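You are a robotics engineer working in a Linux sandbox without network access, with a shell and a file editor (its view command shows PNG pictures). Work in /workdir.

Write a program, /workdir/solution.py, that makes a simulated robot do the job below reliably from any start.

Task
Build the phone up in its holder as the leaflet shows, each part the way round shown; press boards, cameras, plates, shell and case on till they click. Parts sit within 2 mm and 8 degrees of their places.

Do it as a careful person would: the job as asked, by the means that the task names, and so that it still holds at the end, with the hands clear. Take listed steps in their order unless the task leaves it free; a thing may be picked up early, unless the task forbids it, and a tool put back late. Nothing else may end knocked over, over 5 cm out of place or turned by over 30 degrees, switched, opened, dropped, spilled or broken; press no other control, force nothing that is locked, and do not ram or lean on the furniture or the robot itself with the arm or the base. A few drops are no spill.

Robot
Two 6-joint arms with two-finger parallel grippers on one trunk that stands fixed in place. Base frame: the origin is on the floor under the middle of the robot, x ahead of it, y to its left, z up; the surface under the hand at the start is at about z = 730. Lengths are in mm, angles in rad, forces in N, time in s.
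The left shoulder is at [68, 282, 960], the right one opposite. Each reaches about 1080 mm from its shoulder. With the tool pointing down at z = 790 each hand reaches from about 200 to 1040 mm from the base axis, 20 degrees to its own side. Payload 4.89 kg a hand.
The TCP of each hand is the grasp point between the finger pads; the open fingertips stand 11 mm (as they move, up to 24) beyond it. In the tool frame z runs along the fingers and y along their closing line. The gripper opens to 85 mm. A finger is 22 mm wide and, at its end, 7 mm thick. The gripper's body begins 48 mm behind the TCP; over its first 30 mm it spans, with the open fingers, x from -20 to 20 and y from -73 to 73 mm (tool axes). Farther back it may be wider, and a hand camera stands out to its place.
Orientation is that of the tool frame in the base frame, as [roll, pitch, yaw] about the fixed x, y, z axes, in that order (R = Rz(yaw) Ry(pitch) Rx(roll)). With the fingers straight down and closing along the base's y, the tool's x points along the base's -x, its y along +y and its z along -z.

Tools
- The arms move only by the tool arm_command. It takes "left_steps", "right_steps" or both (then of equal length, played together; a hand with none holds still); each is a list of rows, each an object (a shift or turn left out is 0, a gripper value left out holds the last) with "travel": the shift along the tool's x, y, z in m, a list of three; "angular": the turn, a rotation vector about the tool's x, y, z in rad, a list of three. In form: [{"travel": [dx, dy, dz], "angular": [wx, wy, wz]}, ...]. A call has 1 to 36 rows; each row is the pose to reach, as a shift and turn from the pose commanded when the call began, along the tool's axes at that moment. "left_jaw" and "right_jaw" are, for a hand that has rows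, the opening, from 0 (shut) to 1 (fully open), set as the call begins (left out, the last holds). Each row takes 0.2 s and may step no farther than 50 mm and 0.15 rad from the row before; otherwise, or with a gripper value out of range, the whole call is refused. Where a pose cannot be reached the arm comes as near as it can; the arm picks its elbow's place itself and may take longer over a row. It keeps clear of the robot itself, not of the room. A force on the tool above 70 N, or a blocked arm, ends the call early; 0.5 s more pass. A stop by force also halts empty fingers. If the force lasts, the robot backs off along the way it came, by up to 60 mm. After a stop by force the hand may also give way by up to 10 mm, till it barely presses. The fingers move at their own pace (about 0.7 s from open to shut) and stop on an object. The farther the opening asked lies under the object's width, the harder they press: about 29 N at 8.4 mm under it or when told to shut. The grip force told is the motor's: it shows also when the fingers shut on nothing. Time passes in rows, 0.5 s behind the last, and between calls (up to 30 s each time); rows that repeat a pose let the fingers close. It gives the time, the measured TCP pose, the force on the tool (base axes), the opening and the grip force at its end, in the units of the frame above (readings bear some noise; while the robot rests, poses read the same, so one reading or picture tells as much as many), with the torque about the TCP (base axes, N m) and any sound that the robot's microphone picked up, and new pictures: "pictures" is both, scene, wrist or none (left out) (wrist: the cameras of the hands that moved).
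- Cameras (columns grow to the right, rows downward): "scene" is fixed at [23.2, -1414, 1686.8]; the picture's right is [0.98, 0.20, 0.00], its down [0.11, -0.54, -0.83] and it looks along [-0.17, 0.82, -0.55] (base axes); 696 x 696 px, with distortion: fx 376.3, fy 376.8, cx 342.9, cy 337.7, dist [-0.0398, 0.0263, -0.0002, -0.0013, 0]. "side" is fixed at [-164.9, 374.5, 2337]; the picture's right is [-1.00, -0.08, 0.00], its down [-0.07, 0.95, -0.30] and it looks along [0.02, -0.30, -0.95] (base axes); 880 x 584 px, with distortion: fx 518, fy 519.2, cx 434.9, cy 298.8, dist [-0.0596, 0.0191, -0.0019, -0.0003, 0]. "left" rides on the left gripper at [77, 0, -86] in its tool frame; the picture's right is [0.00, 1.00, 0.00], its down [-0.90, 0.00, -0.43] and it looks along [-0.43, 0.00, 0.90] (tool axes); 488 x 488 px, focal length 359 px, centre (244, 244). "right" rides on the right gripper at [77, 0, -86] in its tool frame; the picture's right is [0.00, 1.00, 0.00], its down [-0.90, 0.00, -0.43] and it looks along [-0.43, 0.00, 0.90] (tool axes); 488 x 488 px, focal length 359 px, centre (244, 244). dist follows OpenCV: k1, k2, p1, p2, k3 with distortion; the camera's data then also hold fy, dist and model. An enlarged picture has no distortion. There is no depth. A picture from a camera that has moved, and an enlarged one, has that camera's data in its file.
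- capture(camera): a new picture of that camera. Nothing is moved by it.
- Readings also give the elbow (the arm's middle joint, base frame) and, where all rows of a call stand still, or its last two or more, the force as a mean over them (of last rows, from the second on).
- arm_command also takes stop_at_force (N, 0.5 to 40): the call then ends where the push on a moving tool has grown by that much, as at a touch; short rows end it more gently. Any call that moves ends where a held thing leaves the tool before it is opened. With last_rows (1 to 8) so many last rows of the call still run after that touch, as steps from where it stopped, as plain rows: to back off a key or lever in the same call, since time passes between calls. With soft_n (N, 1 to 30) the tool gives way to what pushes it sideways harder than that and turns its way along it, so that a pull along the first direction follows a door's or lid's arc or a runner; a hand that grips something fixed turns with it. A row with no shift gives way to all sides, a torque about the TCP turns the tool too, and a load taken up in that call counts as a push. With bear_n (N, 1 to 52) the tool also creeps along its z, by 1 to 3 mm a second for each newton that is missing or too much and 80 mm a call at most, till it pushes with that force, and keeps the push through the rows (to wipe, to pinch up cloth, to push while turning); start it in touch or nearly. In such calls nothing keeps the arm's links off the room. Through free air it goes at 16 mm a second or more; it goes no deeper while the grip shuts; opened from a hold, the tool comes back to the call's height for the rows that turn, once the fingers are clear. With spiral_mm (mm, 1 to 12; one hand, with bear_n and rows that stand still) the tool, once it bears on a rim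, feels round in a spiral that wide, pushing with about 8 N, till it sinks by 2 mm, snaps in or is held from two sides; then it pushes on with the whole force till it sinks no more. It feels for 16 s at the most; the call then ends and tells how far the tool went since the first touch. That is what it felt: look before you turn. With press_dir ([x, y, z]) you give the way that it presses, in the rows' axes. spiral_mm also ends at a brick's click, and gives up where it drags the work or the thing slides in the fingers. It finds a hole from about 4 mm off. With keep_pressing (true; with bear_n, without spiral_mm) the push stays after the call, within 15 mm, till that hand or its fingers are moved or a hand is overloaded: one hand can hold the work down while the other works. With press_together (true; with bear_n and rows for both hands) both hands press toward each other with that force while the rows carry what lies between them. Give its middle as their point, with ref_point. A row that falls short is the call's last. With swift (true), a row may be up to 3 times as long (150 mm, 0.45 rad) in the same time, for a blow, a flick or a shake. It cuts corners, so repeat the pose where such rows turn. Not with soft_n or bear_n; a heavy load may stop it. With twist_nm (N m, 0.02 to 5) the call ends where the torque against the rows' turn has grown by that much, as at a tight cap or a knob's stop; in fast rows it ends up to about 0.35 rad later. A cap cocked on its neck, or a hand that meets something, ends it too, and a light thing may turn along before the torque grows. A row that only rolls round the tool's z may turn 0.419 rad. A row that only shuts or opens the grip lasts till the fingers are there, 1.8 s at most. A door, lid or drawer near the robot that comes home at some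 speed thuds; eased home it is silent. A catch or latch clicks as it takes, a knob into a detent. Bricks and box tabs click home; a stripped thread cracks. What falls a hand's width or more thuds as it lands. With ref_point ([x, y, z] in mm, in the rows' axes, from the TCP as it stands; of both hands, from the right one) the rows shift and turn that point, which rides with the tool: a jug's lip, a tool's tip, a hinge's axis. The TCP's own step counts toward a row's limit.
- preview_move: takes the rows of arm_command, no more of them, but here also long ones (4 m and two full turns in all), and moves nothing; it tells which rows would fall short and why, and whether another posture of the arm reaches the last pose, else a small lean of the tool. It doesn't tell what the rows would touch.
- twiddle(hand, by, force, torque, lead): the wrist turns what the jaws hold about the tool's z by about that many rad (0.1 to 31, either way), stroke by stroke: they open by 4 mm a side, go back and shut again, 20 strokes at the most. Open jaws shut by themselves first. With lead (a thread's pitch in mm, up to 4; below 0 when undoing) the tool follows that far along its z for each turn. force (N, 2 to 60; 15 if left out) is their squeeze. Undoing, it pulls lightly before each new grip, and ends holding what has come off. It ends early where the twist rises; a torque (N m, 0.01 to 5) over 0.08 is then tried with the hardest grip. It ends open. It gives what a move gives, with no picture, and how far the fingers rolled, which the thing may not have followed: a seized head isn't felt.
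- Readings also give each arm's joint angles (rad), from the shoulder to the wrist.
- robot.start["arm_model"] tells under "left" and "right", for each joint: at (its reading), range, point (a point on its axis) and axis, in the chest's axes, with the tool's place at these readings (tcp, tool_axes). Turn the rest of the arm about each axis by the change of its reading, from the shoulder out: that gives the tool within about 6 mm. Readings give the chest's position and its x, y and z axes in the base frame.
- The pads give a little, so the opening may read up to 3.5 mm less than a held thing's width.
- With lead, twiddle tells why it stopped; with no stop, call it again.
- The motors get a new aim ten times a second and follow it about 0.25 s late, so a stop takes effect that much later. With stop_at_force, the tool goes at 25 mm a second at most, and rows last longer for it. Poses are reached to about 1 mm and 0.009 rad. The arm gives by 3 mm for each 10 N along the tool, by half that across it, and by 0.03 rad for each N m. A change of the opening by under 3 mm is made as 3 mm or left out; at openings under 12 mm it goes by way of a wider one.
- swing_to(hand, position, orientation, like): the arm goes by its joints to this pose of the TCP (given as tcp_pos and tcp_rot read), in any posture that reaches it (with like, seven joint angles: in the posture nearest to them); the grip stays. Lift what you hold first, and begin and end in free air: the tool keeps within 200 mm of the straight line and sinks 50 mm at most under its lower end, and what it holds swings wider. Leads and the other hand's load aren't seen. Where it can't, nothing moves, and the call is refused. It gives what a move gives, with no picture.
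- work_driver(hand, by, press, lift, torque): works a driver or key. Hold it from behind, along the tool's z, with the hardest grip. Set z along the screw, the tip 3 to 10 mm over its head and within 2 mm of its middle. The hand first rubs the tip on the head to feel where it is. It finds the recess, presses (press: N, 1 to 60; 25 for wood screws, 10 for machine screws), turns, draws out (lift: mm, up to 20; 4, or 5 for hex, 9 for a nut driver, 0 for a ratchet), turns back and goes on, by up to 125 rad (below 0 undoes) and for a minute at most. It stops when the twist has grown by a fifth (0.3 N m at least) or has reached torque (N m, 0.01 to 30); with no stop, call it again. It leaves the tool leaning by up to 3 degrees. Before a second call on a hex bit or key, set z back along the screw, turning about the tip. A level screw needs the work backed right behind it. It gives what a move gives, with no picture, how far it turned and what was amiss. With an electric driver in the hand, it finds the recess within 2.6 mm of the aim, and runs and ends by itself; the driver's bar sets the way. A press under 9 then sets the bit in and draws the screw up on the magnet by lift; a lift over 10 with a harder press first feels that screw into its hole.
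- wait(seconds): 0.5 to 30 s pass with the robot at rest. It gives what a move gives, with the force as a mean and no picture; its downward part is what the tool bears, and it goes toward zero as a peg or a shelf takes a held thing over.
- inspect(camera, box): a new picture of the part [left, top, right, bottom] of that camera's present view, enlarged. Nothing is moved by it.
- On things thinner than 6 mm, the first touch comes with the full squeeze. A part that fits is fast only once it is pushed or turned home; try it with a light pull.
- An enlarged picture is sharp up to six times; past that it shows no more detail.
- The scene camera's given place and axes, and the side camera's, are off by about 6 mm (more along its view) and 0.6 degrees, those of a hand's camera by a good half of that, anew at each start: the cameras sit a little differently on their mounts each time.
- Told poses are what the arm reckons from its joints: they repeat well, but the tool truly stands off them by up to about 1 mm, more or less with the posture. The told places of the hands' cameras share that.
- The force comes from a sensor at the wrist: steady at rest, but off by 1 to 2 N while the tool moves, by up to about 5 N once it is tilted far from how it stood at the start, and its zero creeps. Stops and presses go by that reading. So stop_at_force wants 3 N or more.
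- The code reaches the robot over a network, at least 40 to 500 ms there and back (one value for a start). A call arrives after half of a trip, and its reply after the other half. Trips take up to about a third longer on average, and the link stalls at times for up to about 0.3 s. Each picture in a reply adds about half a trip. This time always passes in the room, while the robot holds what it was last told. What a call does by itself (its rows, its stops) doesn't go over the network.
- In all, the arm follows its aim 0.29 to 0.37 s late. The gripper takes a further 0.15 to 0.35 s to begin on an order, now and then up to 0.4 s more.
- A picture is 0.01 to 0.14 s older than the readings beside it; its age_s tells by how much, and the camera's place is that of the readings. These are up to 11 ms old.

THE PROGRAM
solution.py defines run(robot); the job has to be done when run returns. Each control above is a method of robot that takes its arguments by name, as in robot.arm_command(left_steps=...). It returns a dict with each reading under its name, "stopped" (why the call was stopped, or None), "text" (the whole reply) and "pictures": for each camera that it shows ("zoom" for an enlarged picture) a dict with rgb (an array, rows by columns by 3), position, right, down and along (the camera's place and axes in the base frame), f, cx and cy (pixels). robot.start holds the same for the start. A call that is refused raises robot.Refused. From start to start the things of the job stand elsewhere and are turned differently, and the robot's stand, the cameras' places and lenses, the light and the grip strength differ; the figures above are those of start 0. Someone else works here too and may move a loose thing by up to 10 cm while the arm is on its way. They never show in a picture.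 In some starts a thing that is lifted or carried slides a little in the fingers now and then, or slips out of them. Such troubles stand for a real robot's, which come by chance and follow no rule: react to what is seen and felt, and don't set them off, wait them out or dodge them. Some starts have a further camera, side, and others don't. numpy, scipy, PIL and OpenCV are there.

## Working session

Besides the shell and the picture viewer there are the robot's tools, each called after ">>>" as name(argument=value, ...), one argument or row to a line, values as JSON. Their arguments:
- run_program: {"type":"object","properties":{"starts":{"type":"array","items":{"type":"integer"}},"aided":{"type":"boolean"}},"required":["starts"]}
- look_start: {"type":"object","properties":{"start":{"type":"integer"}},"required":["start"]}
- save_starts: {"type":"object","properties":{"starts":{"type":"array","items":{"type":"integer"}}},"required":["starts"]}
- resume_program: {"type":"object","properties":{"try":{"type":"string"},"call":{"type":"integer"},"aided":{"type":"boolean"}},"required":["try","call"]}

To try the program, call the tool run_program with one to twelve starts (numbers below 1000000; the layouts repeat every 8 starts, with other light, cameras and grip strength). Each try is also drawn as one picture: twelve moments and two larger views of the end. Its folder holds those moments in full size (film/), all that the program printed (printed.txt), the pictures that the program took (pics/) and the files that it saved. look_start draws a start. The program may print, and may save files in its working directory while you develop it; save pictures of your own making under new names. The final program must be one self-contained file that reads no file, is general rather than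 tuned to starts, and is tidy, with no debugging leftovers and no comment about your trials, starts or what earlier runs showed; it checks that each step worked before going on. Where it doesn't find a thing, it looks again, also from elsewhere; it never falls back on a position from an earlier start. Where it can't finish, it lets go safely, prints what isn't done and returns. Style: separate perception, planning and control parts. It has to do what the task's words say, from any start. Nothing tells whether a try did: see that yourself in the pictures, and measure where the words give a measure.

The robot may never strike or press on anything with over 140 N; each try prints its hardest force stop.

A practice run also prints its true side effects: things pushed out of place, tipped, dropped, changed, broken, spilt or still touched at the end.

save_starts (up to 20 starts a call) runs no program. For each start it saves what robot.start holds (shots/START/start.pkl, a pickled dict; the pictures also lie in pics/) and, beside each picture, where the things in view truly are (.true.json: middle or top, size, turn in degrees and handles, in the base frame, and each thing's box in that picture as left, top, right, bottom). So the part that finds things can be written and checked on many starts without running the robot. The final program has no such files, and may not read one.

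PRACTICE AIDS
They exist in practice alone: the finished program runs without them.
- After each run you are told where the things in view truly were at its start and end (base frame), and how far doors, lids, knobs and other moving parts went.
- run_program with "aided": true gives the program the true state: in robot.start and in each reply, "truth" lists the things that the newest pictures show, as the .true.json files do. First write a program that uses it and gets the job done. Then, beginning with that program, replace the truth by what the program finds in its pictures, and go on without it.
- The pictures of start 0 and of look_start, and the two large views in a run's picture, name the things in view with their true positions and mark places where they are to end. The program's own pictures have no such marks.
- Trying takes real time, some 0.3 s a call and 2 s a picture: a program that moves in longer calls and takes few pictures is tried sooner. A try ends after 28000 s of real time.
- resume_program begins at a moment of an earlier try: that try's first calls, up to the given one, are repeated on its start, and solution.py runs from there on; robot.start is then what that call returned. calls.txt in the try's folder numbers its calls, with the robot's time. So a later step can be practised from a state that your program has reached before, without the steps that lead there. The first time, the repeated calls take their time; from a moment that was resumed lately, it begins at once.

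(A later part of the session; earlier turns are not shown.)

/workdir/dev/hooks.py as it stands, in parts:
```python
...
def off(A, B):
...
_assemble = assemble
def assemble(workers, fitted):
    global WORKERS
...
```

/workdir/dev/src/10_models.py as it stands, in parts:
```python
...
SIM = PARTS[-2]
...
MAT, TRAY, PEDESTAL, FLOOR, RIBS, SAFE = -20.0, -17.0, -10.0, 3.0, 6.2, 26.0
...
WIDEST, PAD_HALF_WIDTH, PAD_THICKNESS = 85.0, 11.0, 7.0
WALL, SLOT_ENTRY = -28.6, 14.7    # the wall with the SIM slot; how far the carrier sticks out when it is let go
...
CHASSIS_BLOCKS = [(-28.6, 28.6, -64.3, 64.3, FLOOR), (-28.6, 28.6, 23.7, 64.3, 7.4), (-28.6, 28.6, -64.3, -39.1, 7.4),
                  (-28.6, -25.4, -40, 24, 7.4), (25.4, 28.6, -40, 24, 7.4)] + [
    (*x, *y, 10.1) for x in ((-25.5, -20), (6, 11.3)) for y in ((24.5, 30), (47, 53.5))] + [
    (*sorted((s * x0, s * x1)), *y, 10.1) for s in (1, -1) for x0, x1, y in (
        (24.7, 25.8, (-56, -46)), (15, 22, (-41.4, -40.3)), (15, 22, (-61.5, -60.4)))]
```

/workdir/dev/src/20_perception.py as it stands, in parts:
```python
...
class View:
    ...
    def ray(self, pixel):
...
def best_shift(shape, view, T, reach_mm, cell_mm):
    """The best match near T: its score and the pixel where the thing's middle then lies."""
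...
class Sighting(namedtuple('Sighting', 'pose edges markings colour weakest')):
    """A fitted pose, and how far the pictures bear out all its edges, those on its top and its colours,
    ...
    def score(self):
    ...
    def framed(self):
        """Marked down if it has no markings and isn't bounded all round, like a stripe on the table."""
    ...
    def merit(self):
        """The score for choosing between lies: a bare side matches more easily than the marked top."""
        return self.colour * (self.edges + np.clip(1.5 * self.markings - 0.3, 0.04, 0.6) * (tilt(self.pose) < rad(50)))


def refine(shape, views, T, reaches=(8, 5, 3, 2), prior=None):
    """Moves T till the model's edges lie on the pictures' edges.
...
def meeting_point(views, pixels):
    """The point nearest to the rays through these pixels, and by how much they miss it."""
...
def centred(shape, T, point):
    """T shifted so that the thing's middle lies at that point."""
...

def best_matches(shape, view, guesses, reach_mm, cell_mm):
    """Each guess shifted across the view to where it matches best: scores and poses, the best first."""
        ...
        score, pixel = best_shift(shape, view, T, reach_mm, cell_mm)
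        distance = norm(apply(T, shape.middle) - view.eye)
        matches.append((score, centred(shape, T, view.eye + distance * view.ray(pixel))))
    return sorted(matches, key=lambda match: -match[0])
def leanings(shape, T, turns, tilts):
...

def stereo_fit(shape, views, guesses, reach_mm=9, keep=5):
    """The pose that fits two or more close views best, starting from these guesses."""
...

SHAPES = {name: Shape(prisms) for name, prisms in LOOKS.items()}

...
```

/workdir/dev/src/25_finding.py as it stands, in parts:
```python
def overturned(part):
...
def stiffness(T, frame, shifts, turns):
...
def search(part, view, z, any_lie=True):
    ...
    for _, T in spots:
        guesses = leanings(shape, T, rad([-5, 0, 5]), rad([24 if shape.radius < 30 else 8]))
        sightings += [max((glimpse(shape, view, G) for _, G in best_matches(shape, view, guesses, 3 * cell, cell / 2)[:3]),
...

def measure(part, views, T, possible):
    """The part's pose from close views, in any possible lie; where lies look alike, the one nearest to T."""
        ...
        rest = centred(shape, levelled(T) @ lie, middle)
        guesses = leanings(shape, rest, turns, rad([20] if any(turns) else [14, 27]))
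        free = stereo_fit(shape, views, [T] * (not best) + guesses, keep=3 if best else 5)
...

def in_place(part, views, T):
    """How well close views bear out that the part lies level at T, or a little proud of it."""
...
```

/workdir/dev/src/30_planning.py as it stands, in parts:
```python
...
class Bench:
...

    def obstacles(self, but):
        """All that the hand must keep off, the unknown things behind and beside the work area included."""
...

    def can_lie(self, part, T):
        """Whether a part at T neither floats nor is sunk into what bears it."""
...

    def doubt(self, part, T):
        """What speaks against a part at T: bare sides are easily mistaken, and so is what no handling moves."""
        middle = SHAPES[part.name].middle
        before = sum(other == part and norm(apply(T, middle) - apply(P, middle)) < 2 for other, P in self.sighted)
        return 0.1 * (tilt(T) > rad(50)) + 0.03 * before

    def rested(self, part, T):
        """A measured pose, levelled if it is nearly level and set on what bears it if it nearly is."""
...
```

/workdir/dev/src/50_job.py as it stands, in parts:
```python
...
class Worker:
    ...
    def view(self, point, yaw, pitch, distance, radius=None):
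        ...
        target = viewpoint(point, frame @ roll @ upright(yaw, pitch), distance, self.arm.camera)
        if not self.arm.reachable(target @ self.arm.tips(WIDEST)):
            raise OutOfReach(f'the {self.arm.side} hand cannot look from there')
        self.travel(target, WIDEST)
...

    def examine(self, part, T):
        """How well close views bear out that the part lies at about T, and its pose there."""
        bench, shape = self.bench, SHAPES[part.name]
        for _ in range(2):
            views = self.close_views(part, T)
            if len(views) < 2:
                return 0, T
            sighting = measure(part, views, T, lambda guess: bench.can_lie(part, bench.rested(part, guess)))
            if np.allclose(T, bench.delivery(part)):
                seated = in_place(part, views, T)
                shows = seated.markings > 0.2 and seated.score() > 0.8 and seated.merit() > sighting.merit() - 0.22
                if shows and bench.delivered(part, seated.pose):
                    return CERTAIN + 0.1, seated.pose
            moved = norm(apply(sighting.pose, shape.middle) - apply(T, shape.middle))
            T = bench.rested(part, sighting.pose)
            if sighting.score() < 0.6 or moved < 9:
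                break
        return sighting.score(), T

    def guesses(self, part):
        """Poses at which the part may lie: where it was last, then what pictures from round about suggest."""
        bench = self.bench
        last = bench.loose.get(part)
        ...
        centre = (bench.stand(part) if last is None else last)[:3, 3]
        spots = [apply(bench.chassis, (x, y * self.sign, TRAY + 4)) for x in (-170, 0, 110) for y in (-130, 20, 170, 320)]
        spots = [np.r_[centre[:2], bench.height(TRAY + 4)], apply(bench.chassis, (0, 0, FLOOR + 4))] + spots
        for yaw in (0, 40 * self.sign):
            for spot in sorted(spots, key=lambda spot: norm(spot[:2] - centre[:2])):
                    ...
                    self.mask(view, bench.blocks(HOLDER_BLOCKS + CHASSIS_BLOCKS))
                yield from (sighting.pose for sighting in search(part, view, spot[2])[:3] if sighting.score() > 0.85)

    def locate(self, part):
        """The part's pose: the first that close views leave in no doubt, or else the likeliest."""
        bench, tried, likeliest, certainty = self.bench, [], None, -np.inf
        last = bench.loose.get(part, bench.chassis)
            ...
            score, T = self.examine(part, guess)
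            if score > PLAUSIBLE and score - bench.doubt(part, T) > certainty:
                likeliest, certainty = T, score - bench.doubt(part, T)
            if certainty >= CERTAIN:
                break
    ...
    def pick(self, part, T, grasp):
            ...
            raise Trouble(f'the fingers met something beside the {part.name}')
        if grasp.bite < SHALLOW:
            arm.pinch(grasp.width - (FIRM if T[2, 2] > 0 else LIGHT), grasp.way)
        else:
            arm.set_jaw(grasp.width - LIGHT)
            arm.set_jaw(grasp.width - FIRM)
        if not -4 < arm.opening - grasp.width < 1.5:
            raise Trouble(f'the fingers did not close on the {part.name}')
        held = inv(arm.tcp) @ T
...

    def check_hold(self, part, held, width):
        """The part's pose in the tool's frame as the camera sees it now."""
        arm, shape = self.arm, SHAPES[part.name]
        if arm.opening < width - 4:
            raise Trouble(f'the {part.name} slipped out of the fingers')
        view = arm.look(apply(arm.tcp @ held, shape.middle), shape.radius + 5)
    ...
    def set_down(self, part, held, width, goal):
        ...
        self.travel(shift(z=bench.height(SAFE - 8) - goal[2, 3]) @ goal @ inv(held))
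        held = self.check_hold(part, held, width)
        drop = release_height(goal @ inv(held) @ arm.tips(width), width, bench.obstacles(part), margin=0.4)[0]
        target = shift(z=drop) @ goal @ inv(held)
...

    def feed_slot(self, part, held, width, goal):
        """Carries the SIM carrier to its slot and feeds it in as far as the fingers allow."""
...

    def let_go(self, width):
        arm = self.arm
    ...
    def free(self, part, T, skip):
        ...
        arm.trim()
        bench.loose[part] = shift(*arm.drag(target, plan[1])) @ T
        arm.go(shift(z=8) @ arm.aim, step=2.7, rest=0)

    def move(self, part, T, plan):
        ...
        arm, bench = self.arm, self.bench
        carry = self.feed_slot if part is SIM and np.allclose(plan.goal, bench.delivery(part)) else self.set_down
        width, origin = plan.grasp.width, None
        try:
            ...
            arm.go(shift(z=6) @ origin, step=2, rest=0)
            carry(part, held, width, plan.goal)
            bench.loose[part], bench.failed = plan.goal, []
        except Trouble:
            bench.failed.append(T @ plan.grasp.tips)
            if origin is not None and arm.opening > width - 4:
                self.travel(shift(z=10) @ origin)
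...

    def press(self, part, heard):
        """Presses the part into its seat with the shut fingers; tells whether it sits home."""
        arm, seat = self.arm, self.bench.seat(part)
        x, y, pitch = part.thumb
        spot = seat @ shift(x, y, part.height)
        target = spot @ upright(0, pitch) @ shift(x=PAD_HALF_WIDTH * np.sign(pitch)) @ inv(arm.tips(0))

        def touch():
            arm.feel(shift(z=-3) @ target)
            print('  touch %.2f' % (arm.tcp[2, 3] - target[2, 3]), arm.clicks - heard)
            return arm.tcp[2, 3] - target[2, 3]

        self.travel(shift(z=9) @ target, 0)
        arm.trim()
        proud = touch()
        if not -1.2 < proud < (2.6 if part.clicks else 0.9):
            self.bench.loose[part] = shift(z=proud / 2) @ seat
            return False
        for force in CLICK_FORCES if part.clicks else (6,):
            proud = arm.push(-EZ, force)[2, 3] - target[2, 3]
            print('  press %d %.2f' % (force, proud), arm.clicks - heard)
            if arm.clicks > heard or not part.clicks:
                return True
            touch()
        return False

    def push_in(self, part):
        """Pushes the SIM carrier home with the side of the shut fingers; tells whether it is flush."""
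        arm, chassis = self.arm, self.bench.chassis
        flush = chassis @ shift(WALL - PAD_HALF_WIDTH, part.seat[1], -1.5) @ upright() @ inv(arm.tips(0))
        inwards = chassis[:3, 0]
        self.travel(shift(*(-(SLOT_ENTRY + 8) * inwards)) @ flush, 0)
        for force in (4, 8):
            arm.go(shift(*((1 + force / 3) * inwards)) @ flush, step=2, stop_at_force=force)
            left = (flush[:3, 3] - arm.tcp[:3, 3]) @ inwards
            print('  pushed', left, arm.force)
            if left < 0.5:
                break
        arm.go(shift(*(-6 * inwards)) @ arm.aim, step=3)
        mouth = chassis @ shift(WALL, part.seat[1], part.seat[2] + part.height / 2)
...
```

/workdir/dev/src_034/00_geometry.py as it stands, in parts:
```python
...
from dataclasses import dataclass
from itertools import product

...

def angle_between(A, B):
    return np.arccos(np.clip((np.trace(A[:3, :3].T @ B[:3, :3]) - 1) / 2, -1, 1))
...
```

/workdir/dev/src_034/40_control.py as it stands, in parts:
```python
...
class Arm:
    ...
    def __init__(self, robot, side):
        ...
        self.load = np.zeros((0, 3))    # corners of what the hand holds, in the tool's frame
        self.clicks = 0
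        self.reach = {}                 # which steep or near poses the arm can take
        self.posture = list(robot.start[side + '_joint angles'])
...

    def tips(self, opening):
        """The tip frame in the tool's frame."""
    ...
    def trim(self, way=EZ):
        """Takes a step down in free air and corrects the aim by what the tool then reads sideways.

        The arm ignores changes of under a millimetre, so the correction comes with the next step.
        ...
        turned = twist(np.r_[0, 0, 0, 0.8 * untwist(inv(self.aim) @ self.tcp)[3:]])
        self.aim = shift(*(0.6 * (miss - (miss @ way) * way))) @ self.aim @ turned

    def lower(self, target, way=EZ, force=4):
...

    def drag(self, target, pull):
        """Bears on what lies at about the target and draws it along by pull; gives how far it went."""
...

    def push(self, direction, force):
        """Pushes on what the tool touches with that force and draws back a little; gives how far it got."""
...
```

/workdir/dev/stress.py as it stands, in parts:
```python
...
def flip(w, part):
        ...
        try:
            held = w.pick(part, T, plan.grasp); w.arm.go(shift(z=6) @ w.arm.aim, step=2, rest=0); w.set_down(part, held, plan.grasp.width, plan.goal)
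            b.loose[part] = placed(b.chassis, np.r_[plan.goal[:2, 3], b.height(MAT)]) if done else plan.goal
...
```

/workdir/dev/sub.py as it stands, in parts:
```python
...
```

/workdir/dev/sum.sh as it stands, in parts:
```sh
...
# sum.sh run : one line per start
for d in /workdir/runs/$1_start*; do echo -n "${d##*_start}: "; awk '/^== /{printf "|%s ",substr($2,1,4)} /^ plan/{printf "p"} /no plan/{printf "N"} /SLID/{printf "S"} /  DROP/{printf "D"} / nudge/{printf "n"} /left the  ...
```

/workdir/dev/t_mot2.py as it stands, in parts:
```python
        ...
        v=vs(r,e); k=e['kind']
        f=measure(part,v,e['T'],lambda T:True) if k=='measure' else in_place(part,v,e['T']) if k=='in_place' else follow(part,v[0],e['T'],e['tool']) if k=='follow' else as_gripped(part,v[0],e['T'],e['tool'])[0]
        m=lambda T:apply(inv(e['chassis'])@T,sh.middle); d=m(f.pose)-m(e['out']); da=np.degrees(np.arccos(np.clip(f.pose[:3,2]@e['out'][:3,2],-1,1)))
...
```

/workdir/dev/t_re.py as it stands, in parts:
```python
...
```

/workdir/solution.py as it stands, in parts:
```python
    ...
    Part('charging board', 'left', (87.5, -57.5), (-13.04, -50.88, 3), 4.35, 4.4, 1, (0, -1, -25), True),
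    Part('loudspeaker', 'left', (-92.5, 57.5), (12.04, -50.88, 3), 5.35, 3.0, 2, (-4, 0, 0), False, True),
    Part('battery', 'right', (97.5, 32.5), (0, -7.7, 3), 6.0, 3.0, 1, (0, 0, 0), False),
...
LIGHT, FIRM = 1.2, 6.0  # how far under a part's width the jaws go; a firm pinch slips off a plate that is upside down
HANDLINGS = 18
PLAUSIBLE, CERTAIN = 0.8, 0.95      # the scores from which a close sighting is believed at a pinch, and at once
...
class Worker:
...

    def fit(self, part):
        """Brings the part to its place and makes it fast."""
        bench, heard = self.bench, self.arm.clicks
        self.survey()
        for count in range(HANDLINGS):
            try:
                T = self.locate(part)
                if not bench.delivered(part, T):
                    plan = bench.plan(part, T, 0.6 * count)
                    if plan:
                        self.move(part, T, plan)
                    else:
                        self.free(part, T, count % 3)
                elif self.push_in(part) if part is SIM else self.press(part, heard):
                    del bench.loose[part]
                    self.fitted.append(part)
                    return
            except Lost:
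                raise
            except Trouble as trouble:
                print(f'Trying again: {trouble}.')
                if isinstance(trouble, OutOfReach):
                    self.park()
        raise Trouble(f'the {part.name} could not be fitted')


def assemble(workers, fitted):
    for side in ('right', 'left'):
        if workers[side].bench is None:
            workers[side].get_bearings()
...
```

```bash
cd /workdir/dev && cat > t_bey.py <<'EOF'
from lib import *
beyond=np.array([shift(110, 0, MAT) @ turn(EY, rad(27)) @ solid(0, 300, -600, 600, 0, 400), solid(-250, 200, 340, 600, MAT, 115), solid(-250, 200, -600, -340, MAT, 115)])
for d in sorted(glob.glob('/workdir/runs/035_start*')):
    D=pickle.load(open(d+'/dev.pkl','rb')); C=list(D['states'].values())[0]['left']['chassis']; out=[]
    for n,(P,tcp) in D['looked'].items():
        H=inv(C)@tcp@shift(z=finger_length(85))@hand_solids(85)
        h=[headroom(H,grown(B[None],10,10),w)[0] for B,w in zip(beyond,(-EX,EZ,EZ))]
        if max(h)>0: out.append('%d:%s'%(n,'/'.join('%.0f'%max(x,0) for x in h)))
    print(d[-2:],len(D['looked']),len(out),' '.join(out[:14]))
EOF
python3 t_bey.py; cd ..; python3 - <<'EOF'
import glob,re,numpy as np
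# opening minus width for grips, by outcome
import collections
S=collections.defaultdict(list)
for f in sorted(glob.glob('runs/03[145]_start*/printed.txt')):
    L=open(f).read().splitlines(); w=None
    for i,l in enumerate(L):
        m=re.match(r' plan \S+ w (\S+) bite (\S+)',l)
        if m: w,b=map(float,m.groups())
        m=re.search(r'in_hand (\S+).*open (\S+)',l)
        if m and w: S[b<2.2,float(m[1])>0.45].append(round(float(m[2])-w,1))
for k,v in S.items(): print('pinch %s seen %s'%k,len(v),sorted(collections.Counter(np.round(np.array(v)*2)/2).items()))
EOF
```

```text
48 134 6 21:11/0/0 45:11/0/0 382:0/61/0 387:0/74/0 416:0/61/0 421:0/74/0
49 153 5 21:11/0/0 45:11/0/0 410:0/55/0 459:0/63/0 464:0/75/0
50 168 6 21:10/0/0 45:10/0/0 415:0/62/0 420:0/74/0 495:7/0/0 498:0/0/3
51 1007 129 21:11/0/0 45:10/0/0 224:29/0/0 232:30/0/0 296:26/0/0 304:27/0/0 399:27/0/0 403:31/0/0 472:28/0/0 476:31/0/0 496:26/0/0 557:27/0/0 561:29/0/0 582:0/48/0
52 143 8 21:10/0/0 45:13/0/0 194:0/64/0 199:0/76/0 294:0/43/0 309:0/59/0 314:0/70/0 418:49/0/0
53 144 6 21:10/0/0 45:10/0/0 423:0/61/0 428:0/73/0 457:0/61/0 462:0/74/0
54 163 7 21:11/0/0 45:12/0/0 205:4/0/0 361:0/58/0 366:0/70/0 480:0/74/0 492:0/56/0
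55 253 7 21:9/0/0 45:12/0/0 405:0/48/0 420:0/63/0 425:0/74/0 454:0/62/0 459:0/74/0
56 139 9 21:11/0/0 45:11/0/0 364:0/50/0 379:0/62/0 384:0/74/0 413:0/63/0 418:0/75/0 430:0/64/0 435:0/75/0
57 144 6 21:11/0/0 45:10/0/0 384:0/55/0 399:0/64/0 433:0/62/0 438:0/73/0
58 139 5 21:9/0/0 45:11/0/0 392:0/63/0 397:0/74/0 490:6/0/0
59 159 10 21:9/0/0 45:11/0/0 194:0/57/0 199:0/69/0 372:0/59/0 377:0/71/0 503:0/66/0 508:0/82/0 583:3/0/0 586:0/0/6
pinch False seen True 364 [(np.float64(-0.5), 81), (np.float64(-0.0), 229), (np.float64(0.5), 54)]
pinch True seen True 38 [(np.float64(-2.0), 1), (np.float64(-1.5), 3), (np.float64(-1.0), 9), (np.float64(-0.5), 10), (np.float64(-0.0), 12), (np.float64(0.5), 3)]
pinch True seen False 16 [(np.float64(-2.0), 2), (np.float64(-1.5), 5), (np.float64(-1.0), 7), (np.float64(-0.5), 2)]
pinch False seen False 126 [(np.float64(-1.0), 1), (np.float64(-0.5), 8), (np.float64(-0.0), 100), (np.float64(0.5), 17)]
```

```bash
cd /workdir/dev && cp -r src src_035 && python3 - <<'EOF'
from sub import *
# --- control
sub(C,'''        """Takes a step down in free air and corrects the aim by what the tool then reads sideways.
''','''        """Takes a step against way in free air and corrects the aim by what the tool then reads.
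''')
sub(C,'''        self.aim = shift(*(0.6 * (miss - (miss @ way) * way))) @ self.aim @ turned
''','''        self.aim = shift(*(0.65 * miss)) @ self.aim @ turned
''')
sub(C,'''        self.clicks = 0
''','''        self.narrowest = 0.0            # the opening under which it has lost that
        self.clicks = 0
''')
sub(C,'''    def tips(self, opening):''','''    def holding(self):
        return self.opening > self.narrowest

    def tips(self, opening):''')
# --- job: grip
sub(J,'''        if grasp.bite < SHALLOW:
            arm.pinch(grasp.width - (FIRM if T[2, 2] > 0 else LIGHT), grasp.way)
        else:
            arm.set_jaw(grasp.width - LIGHT)
            arm.set_jaw(grasp.width - FIRM)
        if not -4 < arm.opening - grasp.width < 1.5:
''','''        squeeze = LIGHT if grasp.bite < SHALLOW and T[2, 2] < 0 and not part.tumbles else FIRM
        arm.narrowest = grasp.width - squeeze / 2
        if grasp.bite < SHALLOW:
            arm.pinch(grasp.width - squeeze, grasp.way)
        else:
            arm.set_jaw(grasp.width - LIGHT)
            arm.set_jaw(grasp.width - squeeze)
        if not arm.holding() or arm.opening > grasp.width + 1.5:
''')
sub(J,'''    def check_hold(self, part, held, width):''','''    def check_hold(self, part, held):''')
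sub(J,'''        if arm.opening < width - 4:
            raise Trouble(f'the {part.name} slipped''','''        if not arm.holding():
            raise Trouble(f'the {part.name} slipped''')
sub(J,'''        held = self.check_hold(part, held, width)
        drop =''','''        held = self.check_hold(part, held)
        drop =''')
sub(J,"if origin is not None and arm.opening > width - 4:","if origin is not None and arm.holding():")
cut(J,'    def feed_slot','    def let_go','''    def feed_slot(self, part, held, goal):
        """Carries the SIM carrier to its slot and feeds it in as far as the fingers allow."""
        arm, bench = self.arm, self.bench
        inwards = bench.chassis[:3, 0]
        depth = SHAPES[part.name].size[0] - SLOT_ENTRY
        before = goal @ shift(x=-depth - 5)

        def feed(target, force):
            arm.go(target, step=1.5, stop_at_force=force)
            print('    got', untwist(inv(goal) @ arm.tcp @ held)[:3], arm.force)
            return depth + ((arm.tcp @ held)[:3, 3] - goal[:3, 3]) @ inwards

        self.travel(shift(z=12) @ before @ inv(held))
        held = self.check_hold(part, held)
        arm.go(shift(z=6) @ before @ inv(held), step=3)
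        arm.trim()
        arm.lower(before @ inv(held))
        held = self.check_hold(part, held)
        for y, z in ((0, 0), (0, 0.4), (0, -0.4), (0, 0.8), (0, -0.8), (0.6, 0), (-0.6, 0), (0, 1.2), (0, -1.2)):
            aside = shift(*(bench.chassis[:3, :3] @ (0, y, z)))
            arm.go(aside @ before @ shift(x=-2.2) @ inv(held), step=3.6)
            arm.trim(-inwards)
            print('  try', y, z, untwist(inv(goal) @ arm.tcp @ held)[:3])
            inside = feed(aside @ goal @ inv(held), 4)
            if 3 < inside < depth - 1:
                inside = feed(aside @ goal @ inv(held), 8)
            if inside > depth - 2.5:
                return
        arm.go(before @ inv(held), step=3)
        raise Trouble(f'the {part.name} does not go into its slot')

''')
sub(J,'''        carry = self.feed_slot if part is SIM and np.allclose(plan.goal, bench.delivery(part)) else self.set_down
''','')
sub(J,'''            carry(part, held, width, plan.goal)
''','''            if part is SIM and np.allclose(plan.goal, bench.delivery(part)):
                self.feed_slot(part, held, plan.goal)
            else:
                self.set_down(part, held, width, plan.goal)
''')
sub(J,'''        for force in (4, 8):
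            arm.go(''','''        for force in (4, 8, 8, 8, 11, 11, 11):
            arm.go(''')
# --- job: looking
sub(J,'''        if not self.arm.reachable(target @ self.arm.tips(WIDEST)):
''','''        tips = target @ self.arm.tips(WIDEST)
        if self.bench and not self.bench.has_room(tips) or not self.arm.reachable(tips):
''')
sub(J,'''        for _ in range(2):
            views = self.close_views(part, T)
            if len(views) < 2:
''','''        for _ in range(2):
            views = self.close_views(part, T) if bench.in_bounds(T[:3, 3]) else []
            if len(views) < 2:
''')
sub(J,'''                shows = seated.markings > 0.2 and seated.score() > 0.8 and seated.merit() > sighting.merit() - 0.22
                if shows and bench.delivered(part, seated.pose):
''','''                agreed = sighting.score() > PLAUSIBLE and distance(shape, sighting.pose, seated.pose) < 2
                shows = seated.markings > 0.2 and seated.score() > PLAUSIBLE and seated.merit() > sighting.merit() - 0.22
                if (agreed or shows) and bench.delivered(part, seated.pose):
''')
sub(J,"moved = norm(apply(sighting.pose, shape.middle) - apply(T, shape.middle))","moved = distance(shape, sighting.pose, T)")
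sub(J,'''        spots = [apply(bench.chassis, (x, y * self.sign, TRAY + 4)) for x in (-170, 0, 110) for y in (-130, 20, 170, 320)]
''','''        spots = [apply(bench.chassis, (x, y * self.sign, TRAY + 4)) for x in (-140, 40) for y in (-60, 90, 240)]
''')
sub(J,"for yaw in (0, 40 * self.sign):","for yaw, enough in ((0, 0.85), (40 * self.sign, 0.7)):")
sub(J,'''                yield from (sighting.pose for sighting in search(part, view, spot[2])[:3] if sighting.score() > 0.85)
''','''                sightings = [sighting for sighting in search(part, view, spot[2]) if bench.in_bounds(sighting.pose[:3, 3])]
                yield from (sighting.pose for sighting in sightings[:3] if sighting.score() > enough)
''')
# --- planning
cut(PL,'    def obstacles(self, but):','    def can_lie','''    def surroundings(self):
        """The unknown things behind and beside the work area."""
        return self.chassis @ np.array([shift(110, 0, MAT) @ turn(EY, rad(27)) @ solid(0, 300, -600, 600, 0, 400),
                                        solid(-250, 200, 340, 600, MAT, 115), solid(-250, 200, -600, -340, MAT, 115)])

    def obstacles(self, but):
        """All that the hand must keep off."""
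        fitted = [S for part in self.fitted if part != but for S in self.seat(part) @ part_solids(part)]
        return np.array([*self.supports(), *self.surroundings(), *self.blocks(CHASSIS_BLOCKS), *fitted, *self.neighbours(but)])

    def in_bounds(self, point):
        """Whether the point lies in the work area."""
        x, y, z = apply(inv(self.chassis), point)
        return -225 < x < 115 and abs(y) < 335 and MAT - 15 < z < 35

    def has_room(self, tips):
        """Whether the open hand, with its tip frame there, keeps off the surroundings."""
        return headroom(tips @ hand_solids(WIDEST), grown(self.surroundings(), -5, 0))[0] <= 0

''')
sub(PL,'''        middle = SHAPES[part.name].middle
        before = sum(other == part and norm(apply(T, middle) - apply(P, middle)) < 2 for other, P in self.sighted)
''','''        before = sum(other == part and distance(SHAPES[part.name], T, P) < 2 for other, P in self.sighted)
''')
# --- perception
sub(P,'''def best_matches(''','''def distance(shape, A, B):
    """How far apart the thing's middle lies in these two poses."""
    return norm(apply(A, shape.middle) - apply(B, shape.middle))


def best_matches(''')
sub(P,'''        distance = norm(apply(T, shape.middle) - view.eye)
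        matches.append((score, centred(shape, T, view.eye + distance * view.ray(pixel))))''','''        away = norm(apply(T, shape.middle) - view.eye)
        matches.append((score, centred(shape, T, view.eye + away * view.ray(pixel))))''')
cut(P,'def stereo_fit','SHAPES = {','''def stereo_fit(shape, views, guesses, keep):
    """The pose that fits two or more close views best, starting from these guesses."""
    cell, reach = np.clip(shape.radius / 35, 0.35, 1.0), 8 + shape.radius / 5

    def ranked(poses):
        matches = []
        for T in poses:
            scores, pixels = zip(*(best_shift(shape, view, T, reach, cell) for view in views))
            point, miss = meeting_point(views, pixels)
            matches.append((np.mean(scores) - 0.1 * max(miss - cell, 0), centred(shape, T, point)))
        return [T for _, T in sorted(matches, key=lambda match: -match[0])]

    starts = ranked(guesses)[:keep]
    fit = max((refine(shape, views, T, (10, 7, 5, 3, 2)) for T in starts), key=Sighting.score)
    if fit.edges > 0.65 or shape.radius < 12:
        return fit
    T = starts[0]
    for angle in rad([8, 8, 6, 4, 2]):
        turns = [turn(axis, sign * angle) for axis in np.eye(3) for sign in (1, -1)]
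        T = ranked([T] + [centred(shape, R @ T, apply(T, shape.middle)) for R in turns])[0]
    return max(fit, refine(shape, views, T, (10, 7, 5, 3, 2)), key=Sighting.score)


''')
sub(F,"rad([20] if any(turns) else [14, 27]))","rad([20] if any(turns) else [14, 27, 42]))")
sub(F,"rad([24 if shape.radius < 30 else 8]))","rad([24] if shape.radius < 30 else [8, 25]))")
EOF
grep -n "distance" src/*.py | grep -v "distance(shape\|distance(SHAPES" | cut -c1-140; sed -i 's/w.set_down(part, held, plan.grasp.width/w.set_down(part, held, plan.grasp.width/' stress.py; time python3 t_re.py 035_52:401 035_52:359 035_52:387 035_51:179
```

```text
src/30_planning.py:28:def viewpoint(point, orientation, distance, camera):
src/30_planning.py:29:    """The tool pose of that orientation at which its camera looks at the point from that distance."""
src/30_planning.py:31:    return placed(turned, point - distance * turned[:3, 2]) @ inv(camera)
src/40_control.py:163:        """Goes down along way to the target, or till it touches; gives the distance left."""
src/50_job.py:43:    def view(self, point, yaw, pitch, distance, radius=None):
src/50_job.py:50:        roll = turn(EX, np.sign(aside) * np.arcsin(np.clip((abs(aside) - VIEW_SPAN) / distance, 0, 0.6)))
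src/50_job.py:51:        target = viewpoint(point, frame @ roll @ upright(yaw, pitch), distance, self.arm.camera)
035_52:401 battery [0.82 0.8  0.75 0.76] t42 [ 40.2 -27.4  -3.2]
035_52:359 battery [0.89 0.94 0.89 0.88] t9 [ 14.6 -23.    8.2]
035_52:387 battery [0.52 0.27 0.15 0.49] t0 [-0.4 -7.5  3.1]
035_51:179 vibration motor [0.89 0.82 0.86 0.66] t78 [22.3 28.9 -0.9]
real	0m7.309s
user	0m7.391s
sys	0m0.088s
```

```bash
cd /workdir/dev && python3 - <<'EOF'
from sub import *
cut(F,'def measure(','def in_place','''def measure(part, views, T, doubt):
    """The part's pose from close views, in any lie; where lies look alike, the one nearest to T.

    What else speaks against a pose, doubt(pose), is taken off its score.
    """
    shape = SHAPES[part.name]
    middle = apply(T, shape.middle)
    best, worth = None, -np.inf
    for turns, lie in product(([0], np.arange(1, 12 // part.ways) * np.pi / 6), [np.eye(4)] + overturned(part)):
        if worth > 1.15 or any(turns) and best.score() - doubt(best.pose) > 1.2:
            break
        rest = centred(shape, levelled(T) @ lie, middle)
        guesses = leanings(shape, rest, turns, rad([20] if any(turns) else [14, 27, 42]))
        free = stereo_fit(shape, views, [T] * (not best) + guesses, 3 if best else 5).framed()
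        flat = centred(shape, levelled(free.pose), apply(free.pose, shape.middle))
        level = refine(shape, views, flat, (8, 5, 3, 2), stiffness(flat, np.eye(4), (9, 9, 9), (1e-4, 1e-4, 1))).framed()
        fit = level if level.score() - doubt(level.pose) > free.score() - doubt(free.pose) - 0.06 else free
        if fit.merit() - doubt(fit.pose) > worth + 0.03:
            best, worth = fit, fit.merit() - doubt(fit.pose)
    return best


''')
cut(PL,'    def doubt(','    def rested','''    def doubt(self, part, T):
        """What speaks against a part at T: that it can't lie so, or that handling it from there changed nothing."""
        before = sum(other == part and distance(SHAPES[part.name], T, P) < 2 and T[2, :3] @ P[2, :3] > 0.94 for other, P in self.sighted)
        return 0.5 * (not self.can_lie(part, self.rested(part, T))) + 0.04 * before

''')
sub(P,'''(tilt(self.pose) < rad(50)))''','''face_up(self.pose))''')
sub('00_geometry.py','''def angle_between''','''def face_up(T):
    return tilt(T) < rad(50)


def angle_between''')
cut(J,'    def examine(','    def guesses','''    def examine(self, part, T):
        """How well close views bear out that the part lies at about T, and its pose there."""
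        bench, shape = self.bench, SHAPES[part.name]
        for _ in range(2):
            views = self.close_views(part, T) if bench.in_bounds(T[:3, 3]) else []
            if len(views) < 2:
                return 0, T
            sighting = measure(part, views, T, partial(bench.doubt, part))
            if np.allclose(T, bench.delivery(part)):
                seated = in_place(part, views, T)
                agreed = sighting.score() > PLAUSIBLE and distance(shape, sighting.pose, seated.pose) < 2
                beaten = face_up(sighting.pose) and sighting.merit() > seated.merit() + 0.22
                shows = seated.markings > 0.2 and seated.score() > PLAUSIBLE and not beaten
                if (agreed or shows) and bench.delivered(part, seated.pose):
                    return np.inf, seated.pose
            moved = distance(shape, sighting.pose, T)
            T = bench.rested(part, sighting.pose)
            if sighting.score() < 0.6 or moved < 9:
                break
        return sighting.score(), T

''')
sub(J,"bench, tried, likeliest, certainty = self.bench, [], None, -np.inf","bench, tried, likeliest, certainty = self.bench, [], None, 0.5")
sub(J,'''            if score > PLAUSIBLE and score - bench.doubt(part, T) > certainty:
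                likeliest, certainty = T, score - bench.doubt(part, T)
''','''            belief = score - bench.doubt(part, T) - 0.1 * (not face_up(T))
            if score > PLAUSIBLE and belief > certainty:
                likeliest, certainty = T, belief
''')
sub('00_geometry.py','from itertools import product','from functools import partial\nfrom itertools import product')
sub(J,'''    def view(self, point, yaw, pitch, distance, radius=None):''','''    def view(self, point, yaw, pitch, away, radius=None):''')
sub(J,"VIEW_SPAN) / distance,","VIEW_SPAN) / away,")
sub(J,"upright(yaw, pitch), distance, self.arm.camera)","upright(yaw, pitch), away, self.arm.camera)")
sub(PL,"def viewpoint(point, orientation, distance, camera):","def viewpoint(point, orientation, away, camera):")
sub(PL,"looks at the point from that distance.","looks at the point from that far away.")
sub(PL,"point - distance * turned","point - away * turned")
EOF
sed -i 's/lambda T:True/lambda T:0/' t_re.py t_mot2.py; grep -n "bench_at" -A8 t_mc.py | head -24
```

```text
2:def bench_at(run, name):
3-    st = pickle.load(open(rundir(run) + '/dev.pkl', 'rb'))['states']; part = PN[name]
4-    calls = sorted(st); k = next(i for i, c in enumerate(calls) if len(st[c]['fitted']) == PARTS.index(part))
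5-    s = st[calls[k]]; d = s[part.side]
6-    b = Bench(part.side, d['chassis'], [PN[n] for n in s['fitted']], lambda T: True); b.tray = d['tray']
7-    loose = d['loose'] or st[calls[k + 1]][part.side]['loose']
8-    b.loose = {PN[n]: T for n, T in loose.items()}
9-    return b
10-def sample(b, part, rng, region):
--
29:            run = '031_start%d' % rng.choice([40, 41, 42, 43, 44, 45, 47]); b = bench_at(run, name); T0 = T = sample(b, part, rng, None)
30-            T = best_way_round(part, T, b.chassis); b.loose[part] = T
31-            p = b.plan(part, T); res.append('N' if p is None else '.' if p.cost < 11 else 'h')
32-            if p is None: bad.append((run, name, T))
33-        print(name.ljust(16), ''.join(res), '%.0fs' % (time.time() - t0), flush=True)
34-    pickle.dump(bad, open('bad%s.pkl' % sys.argv[1], 'wb'))
```

```bash
cd /workdir/dev && python3 - <<'EOF'
from sub import *
cut(C,'    def drag(','    def push(','''    def drag(self, target, pulls):
        """Bears on what lies at about the target and draws it through these shifts; gives how far it went."""
        if not self.feel(shift(z=-2) @ target):
            return np.zeros(3)
        bearing = shift(z=-DRAG_FORCE / ARM_STIFFNESS) @ self.aim
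        self.go(bearing, step=3)
        self.go(*(shift(*pull) @ bearing for pull in pulls), step=3, stop_at_force=3 * DRAG_FORCE)
        went = self.aim[:3, 3] - bearing[:3, 3]
        self.go(shift(z=5) @ self.aim, step=2.5)
        return went

''')
sub(J,'''        bench.loose[part] = shift(*arm.drag(target, plan[1])) @ T
        arm.go(shift(z=8) @ arm.aim, step=2.7, rest=0)
''','''        bench.loose[part] = shift(*arm.drag(target, [plan[1]])) @ T
''')
cut(J,'    def press(','    def push_in','''    def press(self, part, heard):
        """Presses the part into its seat with the shut fingers; tells whether it sits home.

        A part that hangs on the rim of its seat is rubbed round till it drops in.
        """
        arm, seat = self.arm, self.bench.seat(part)
        x, y, pitch = part.thumb
        spot = seat @ shift(x, y, part.height)
        target = spot @ upright(0, pitch) @ shift(x=PAD_HALF_WIDTH * np.sign(pitch)) @ inv(arm.tips(0))
        highest = 2.6 if part.clicks else 0.9

        def touch():
            arm.feel(shift(z=-3) @ target)
            print('  touch %.2f' % (arm.tcp[2, 3] - target[2, 3]), arm.clicks - heard)
            return arm.tcp[2, 3] - target[2, 3]

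        def rub():
            arm.go(shift(z=2.5) @ arm.aim)
            arm.drag(shift(z=-2.5) @ arm.aim, [r * turn(EZ, a)[:3, 0] for r, a in zip(np.linspace(1.2, 2.6, 10), np.arange(10) * 1.3)])
            arm.go(shift(z=arm.aim[2, 3] - target[2, 3]) @ target, step=5)
            return touch()

        self.travel(shift(z=9) @ target, 0)
        arm.trim()
        proud = touch()
        if highest < proud < part.guide + 2.5:
            proud = rub()
        for force in CLICK_FORCES if part.clicks else (6,):
            if not -1.2 < proud < highest:
                break
            proud = arm.push(-EZ, force)[2, 3] - target[2, 3]
            print('  press %d %.2f' % (force, proud), arm.clicks - heard)
            if arm.clicks > heard or not part.clicks:
                return True
            proud = touch() if force == CLICK_FORCES[0] else rub()
        self.bench.loose[part] = shift(z=proud / 2) @ seat
        return False

''')
EOF
cat >> stress.py <<'EOF'
OFFSET = 0.0
_sd = Worker.set_down
def sd(w, part, held, width, goal):
    if PART and OFFSET and np.allclose(goal, w.bench.seat(part)) and not COUNT.get((PART, 'o')) and rnd().random() < OFFSET:
        COUNT[PART, 'o'] = 1; a, r = rnd().uniform(0, 6.28), rnd().uniform(1.0, 2.2)
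        print('  OFFSET %.1f %.1f' % (r * np.cos(a), r * np.sin(a))); goal = shift(r * np.cos(a), r * np.sin(a), 1.0) @ goal
    return _sd(w, part, held, width, goal)
Worker.set_down = sd
EOF
sed -i 's#/  DROP/{printf "D"}#/  DROP/{printf "D"} /  OFFSET/{printf "O"} /dragged/{printf "r"}#' sum.sh; grep -h "  touch\|  press" ../runs/035_start54/printed.txt | tr '\n' ';' | sed 's/  */ /g'; grep -h -A3 "^== rear\|^== bump" /dev/null; for f in ../runs/035_start5[3-9]/printed.txt; do awk '/^== /{n=$2} /  touch/&&(n=="rear"||n=="bumper"||n=="board"){printf "%s %s/%s; ", substr(n,1,3),$2,$3}' $f; echo; done
```

```text
 touch 1.55 0; press 22 0.35 1; touch 1.15 0; press 22 0.15 1; touch 1.25 0; press 22 -0.55 1; touch -0.25 0; press 6 -0.25 0; touch -0.25 0; press 6 -0.25 0; touch 1.25 0; press 22 -0.45 1; touch 0.25 0; press 6 0.25 0; touch 0.10 0; press 6 0.10 0; touch 1.10 0; press 22 1.00 0; touch 1.30 0; press 31 1.10 0; touch 1.20 0; press 40 -0.10 1; touch 1.30 0; press 22 -0.30 1; touch 1.70 0; press 22 1.60 0; touch 1.70 0; press 31 0.50 1; touch 1.40 0; press 22 1.30 0; touch 1.40 0; press 31 0.20 1;boa 1.30/0; rea 1.60/0; bum 1.30/0; bum 1.20/0; 
boa 1.10/0; boa 1.30/0; boa 1.20/0; rea 1.70/0; rea 1.70/0; bum 1.40/0; bum 1.40/0; 
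boa 1.40/0; rea 1.70/0; rea 1.80/0; bum 1.30/0; bum 1.50/0; 
boa 1.20/0; rea 1.90/0; bum 1.50/0; bum 1.50/0; 
boa 1.10/0; rea 1.70/0; rea 1.80/0; bum 1.50/0; bum 1.60/0; 
boa 1.30/0; rea 1.60/0; rea 1.40/0; bum 1.30/0; bum 1.10/0; 
boa 1.30/0; rea 1.80/0; rea 1.90/0; bum 1.40/0; bum 1.50/0; 
```

```bash
cd /workdir/dev && python3 - <<'EOF'
from sub import *
cut(J,'    def press(','    def push_in','''    def press(self, part, heard):
        """Presses the part into its seat with the shut fingers; tells whether it sits home.

        A part that hangs on the rim of its seat is first rubbed round, so that it drops in.
        """
        arm, seat = self.arm, self.bench.seat(part)
        x, y, pitch = part.thumb
        spot = seat @ shift(x, y, part.height)
        target = spot @ upright(0, pitch) @ shift(x=PAD_HALF_WIDTH * np.sign(pitch)) @ inv(arm.tips(0))
        highest = 2.6 if part.clicks else 1.1

        def touch():
            arm.feel(shift(z=-3) @ target)
            print('  touch %.2f' % (arm.tcp[2, 3] - target[2, 3]), arm.clicks - heard)
            return arm.tcp[2, 3] - target[2, 3]

        self.travel(shift(z=9) @ target, 0)
        arm.trim()
        proud = touch()
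        if highest < proud < part.guide + 2.5:
            arm.go(shift(z=proud + 2.5) @ target)
            arm.drag(shift(z=proud) @ target, [(1.2 + 0.15 * k) * turn(EZ, 1.3 * k)[:3, 0] for k in range(10)])
            arm.go(shift(z=proud + 2.5) @ target)
            proud = touch()
        for force in CLICK_FORCES if part.clicks else (6,):
            if not -1.2 < proud < highest:
                break
            proud = arm.push(-EZ, force)[2, 3] - target[2, 3]
            print('  press %d %.2f' % (force, proud), arm.clicks - heard)
            if arm.clicks > heard or not part.clicks:
                return True
            proud = touch()
        self.bench.loose[part] = shift(z=proud / 2) @ seat
        return False

''')
cut(J,'    def fit(self','def assemble','''    def fit(self, part):
        """Brings the part to its place and makes it fast."""
        bench, heard, balks = self.bench, self.arm.clicks, 0
        self.survey()
        for count in range(HANDLINGS):
            try:
                T = self.locate(part)
                if bench.delivered(part, T) and balks < 3:
                    balks += 1
                    if self.push_in(part) if part is SIM else self.press(part, heard):
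                        del bench.loose[part]
                        self.fitted.append(part)
                        return
                elif plan := bench.plan(part, T, 0.6 * count):
                    balks = 0
                    self.move(part, T, plan)
                else:
                    balks = 0
                    self.free(part, T, count % 3)
            except Lost:
                raise
            except Trouble as trouble:
                print(f'Trying again: {trouble}.')
                if isinstance(trouble, OutOfReach):
                    self.park()
        raise Trouble(f'the {part.name} could not be fitted')


''')
sub(M,"(12.04, -50.88, 3), 5.35, 3.0","(12.04, -50.88, 3), 5.6, 3.0")
sub(J,"HANDLINGS = 18","HANDLINGS = 24")
EOF
cd ..; python3 --version; python3 dev/build.py hooks.py stress.py "DROP=0.45" "OFFSET=0.3" && python3 -m py_compile solution.py; python3 -m pyflakes solution.py 2>/dev/null | head
```

```text
Python 3.13.15
```

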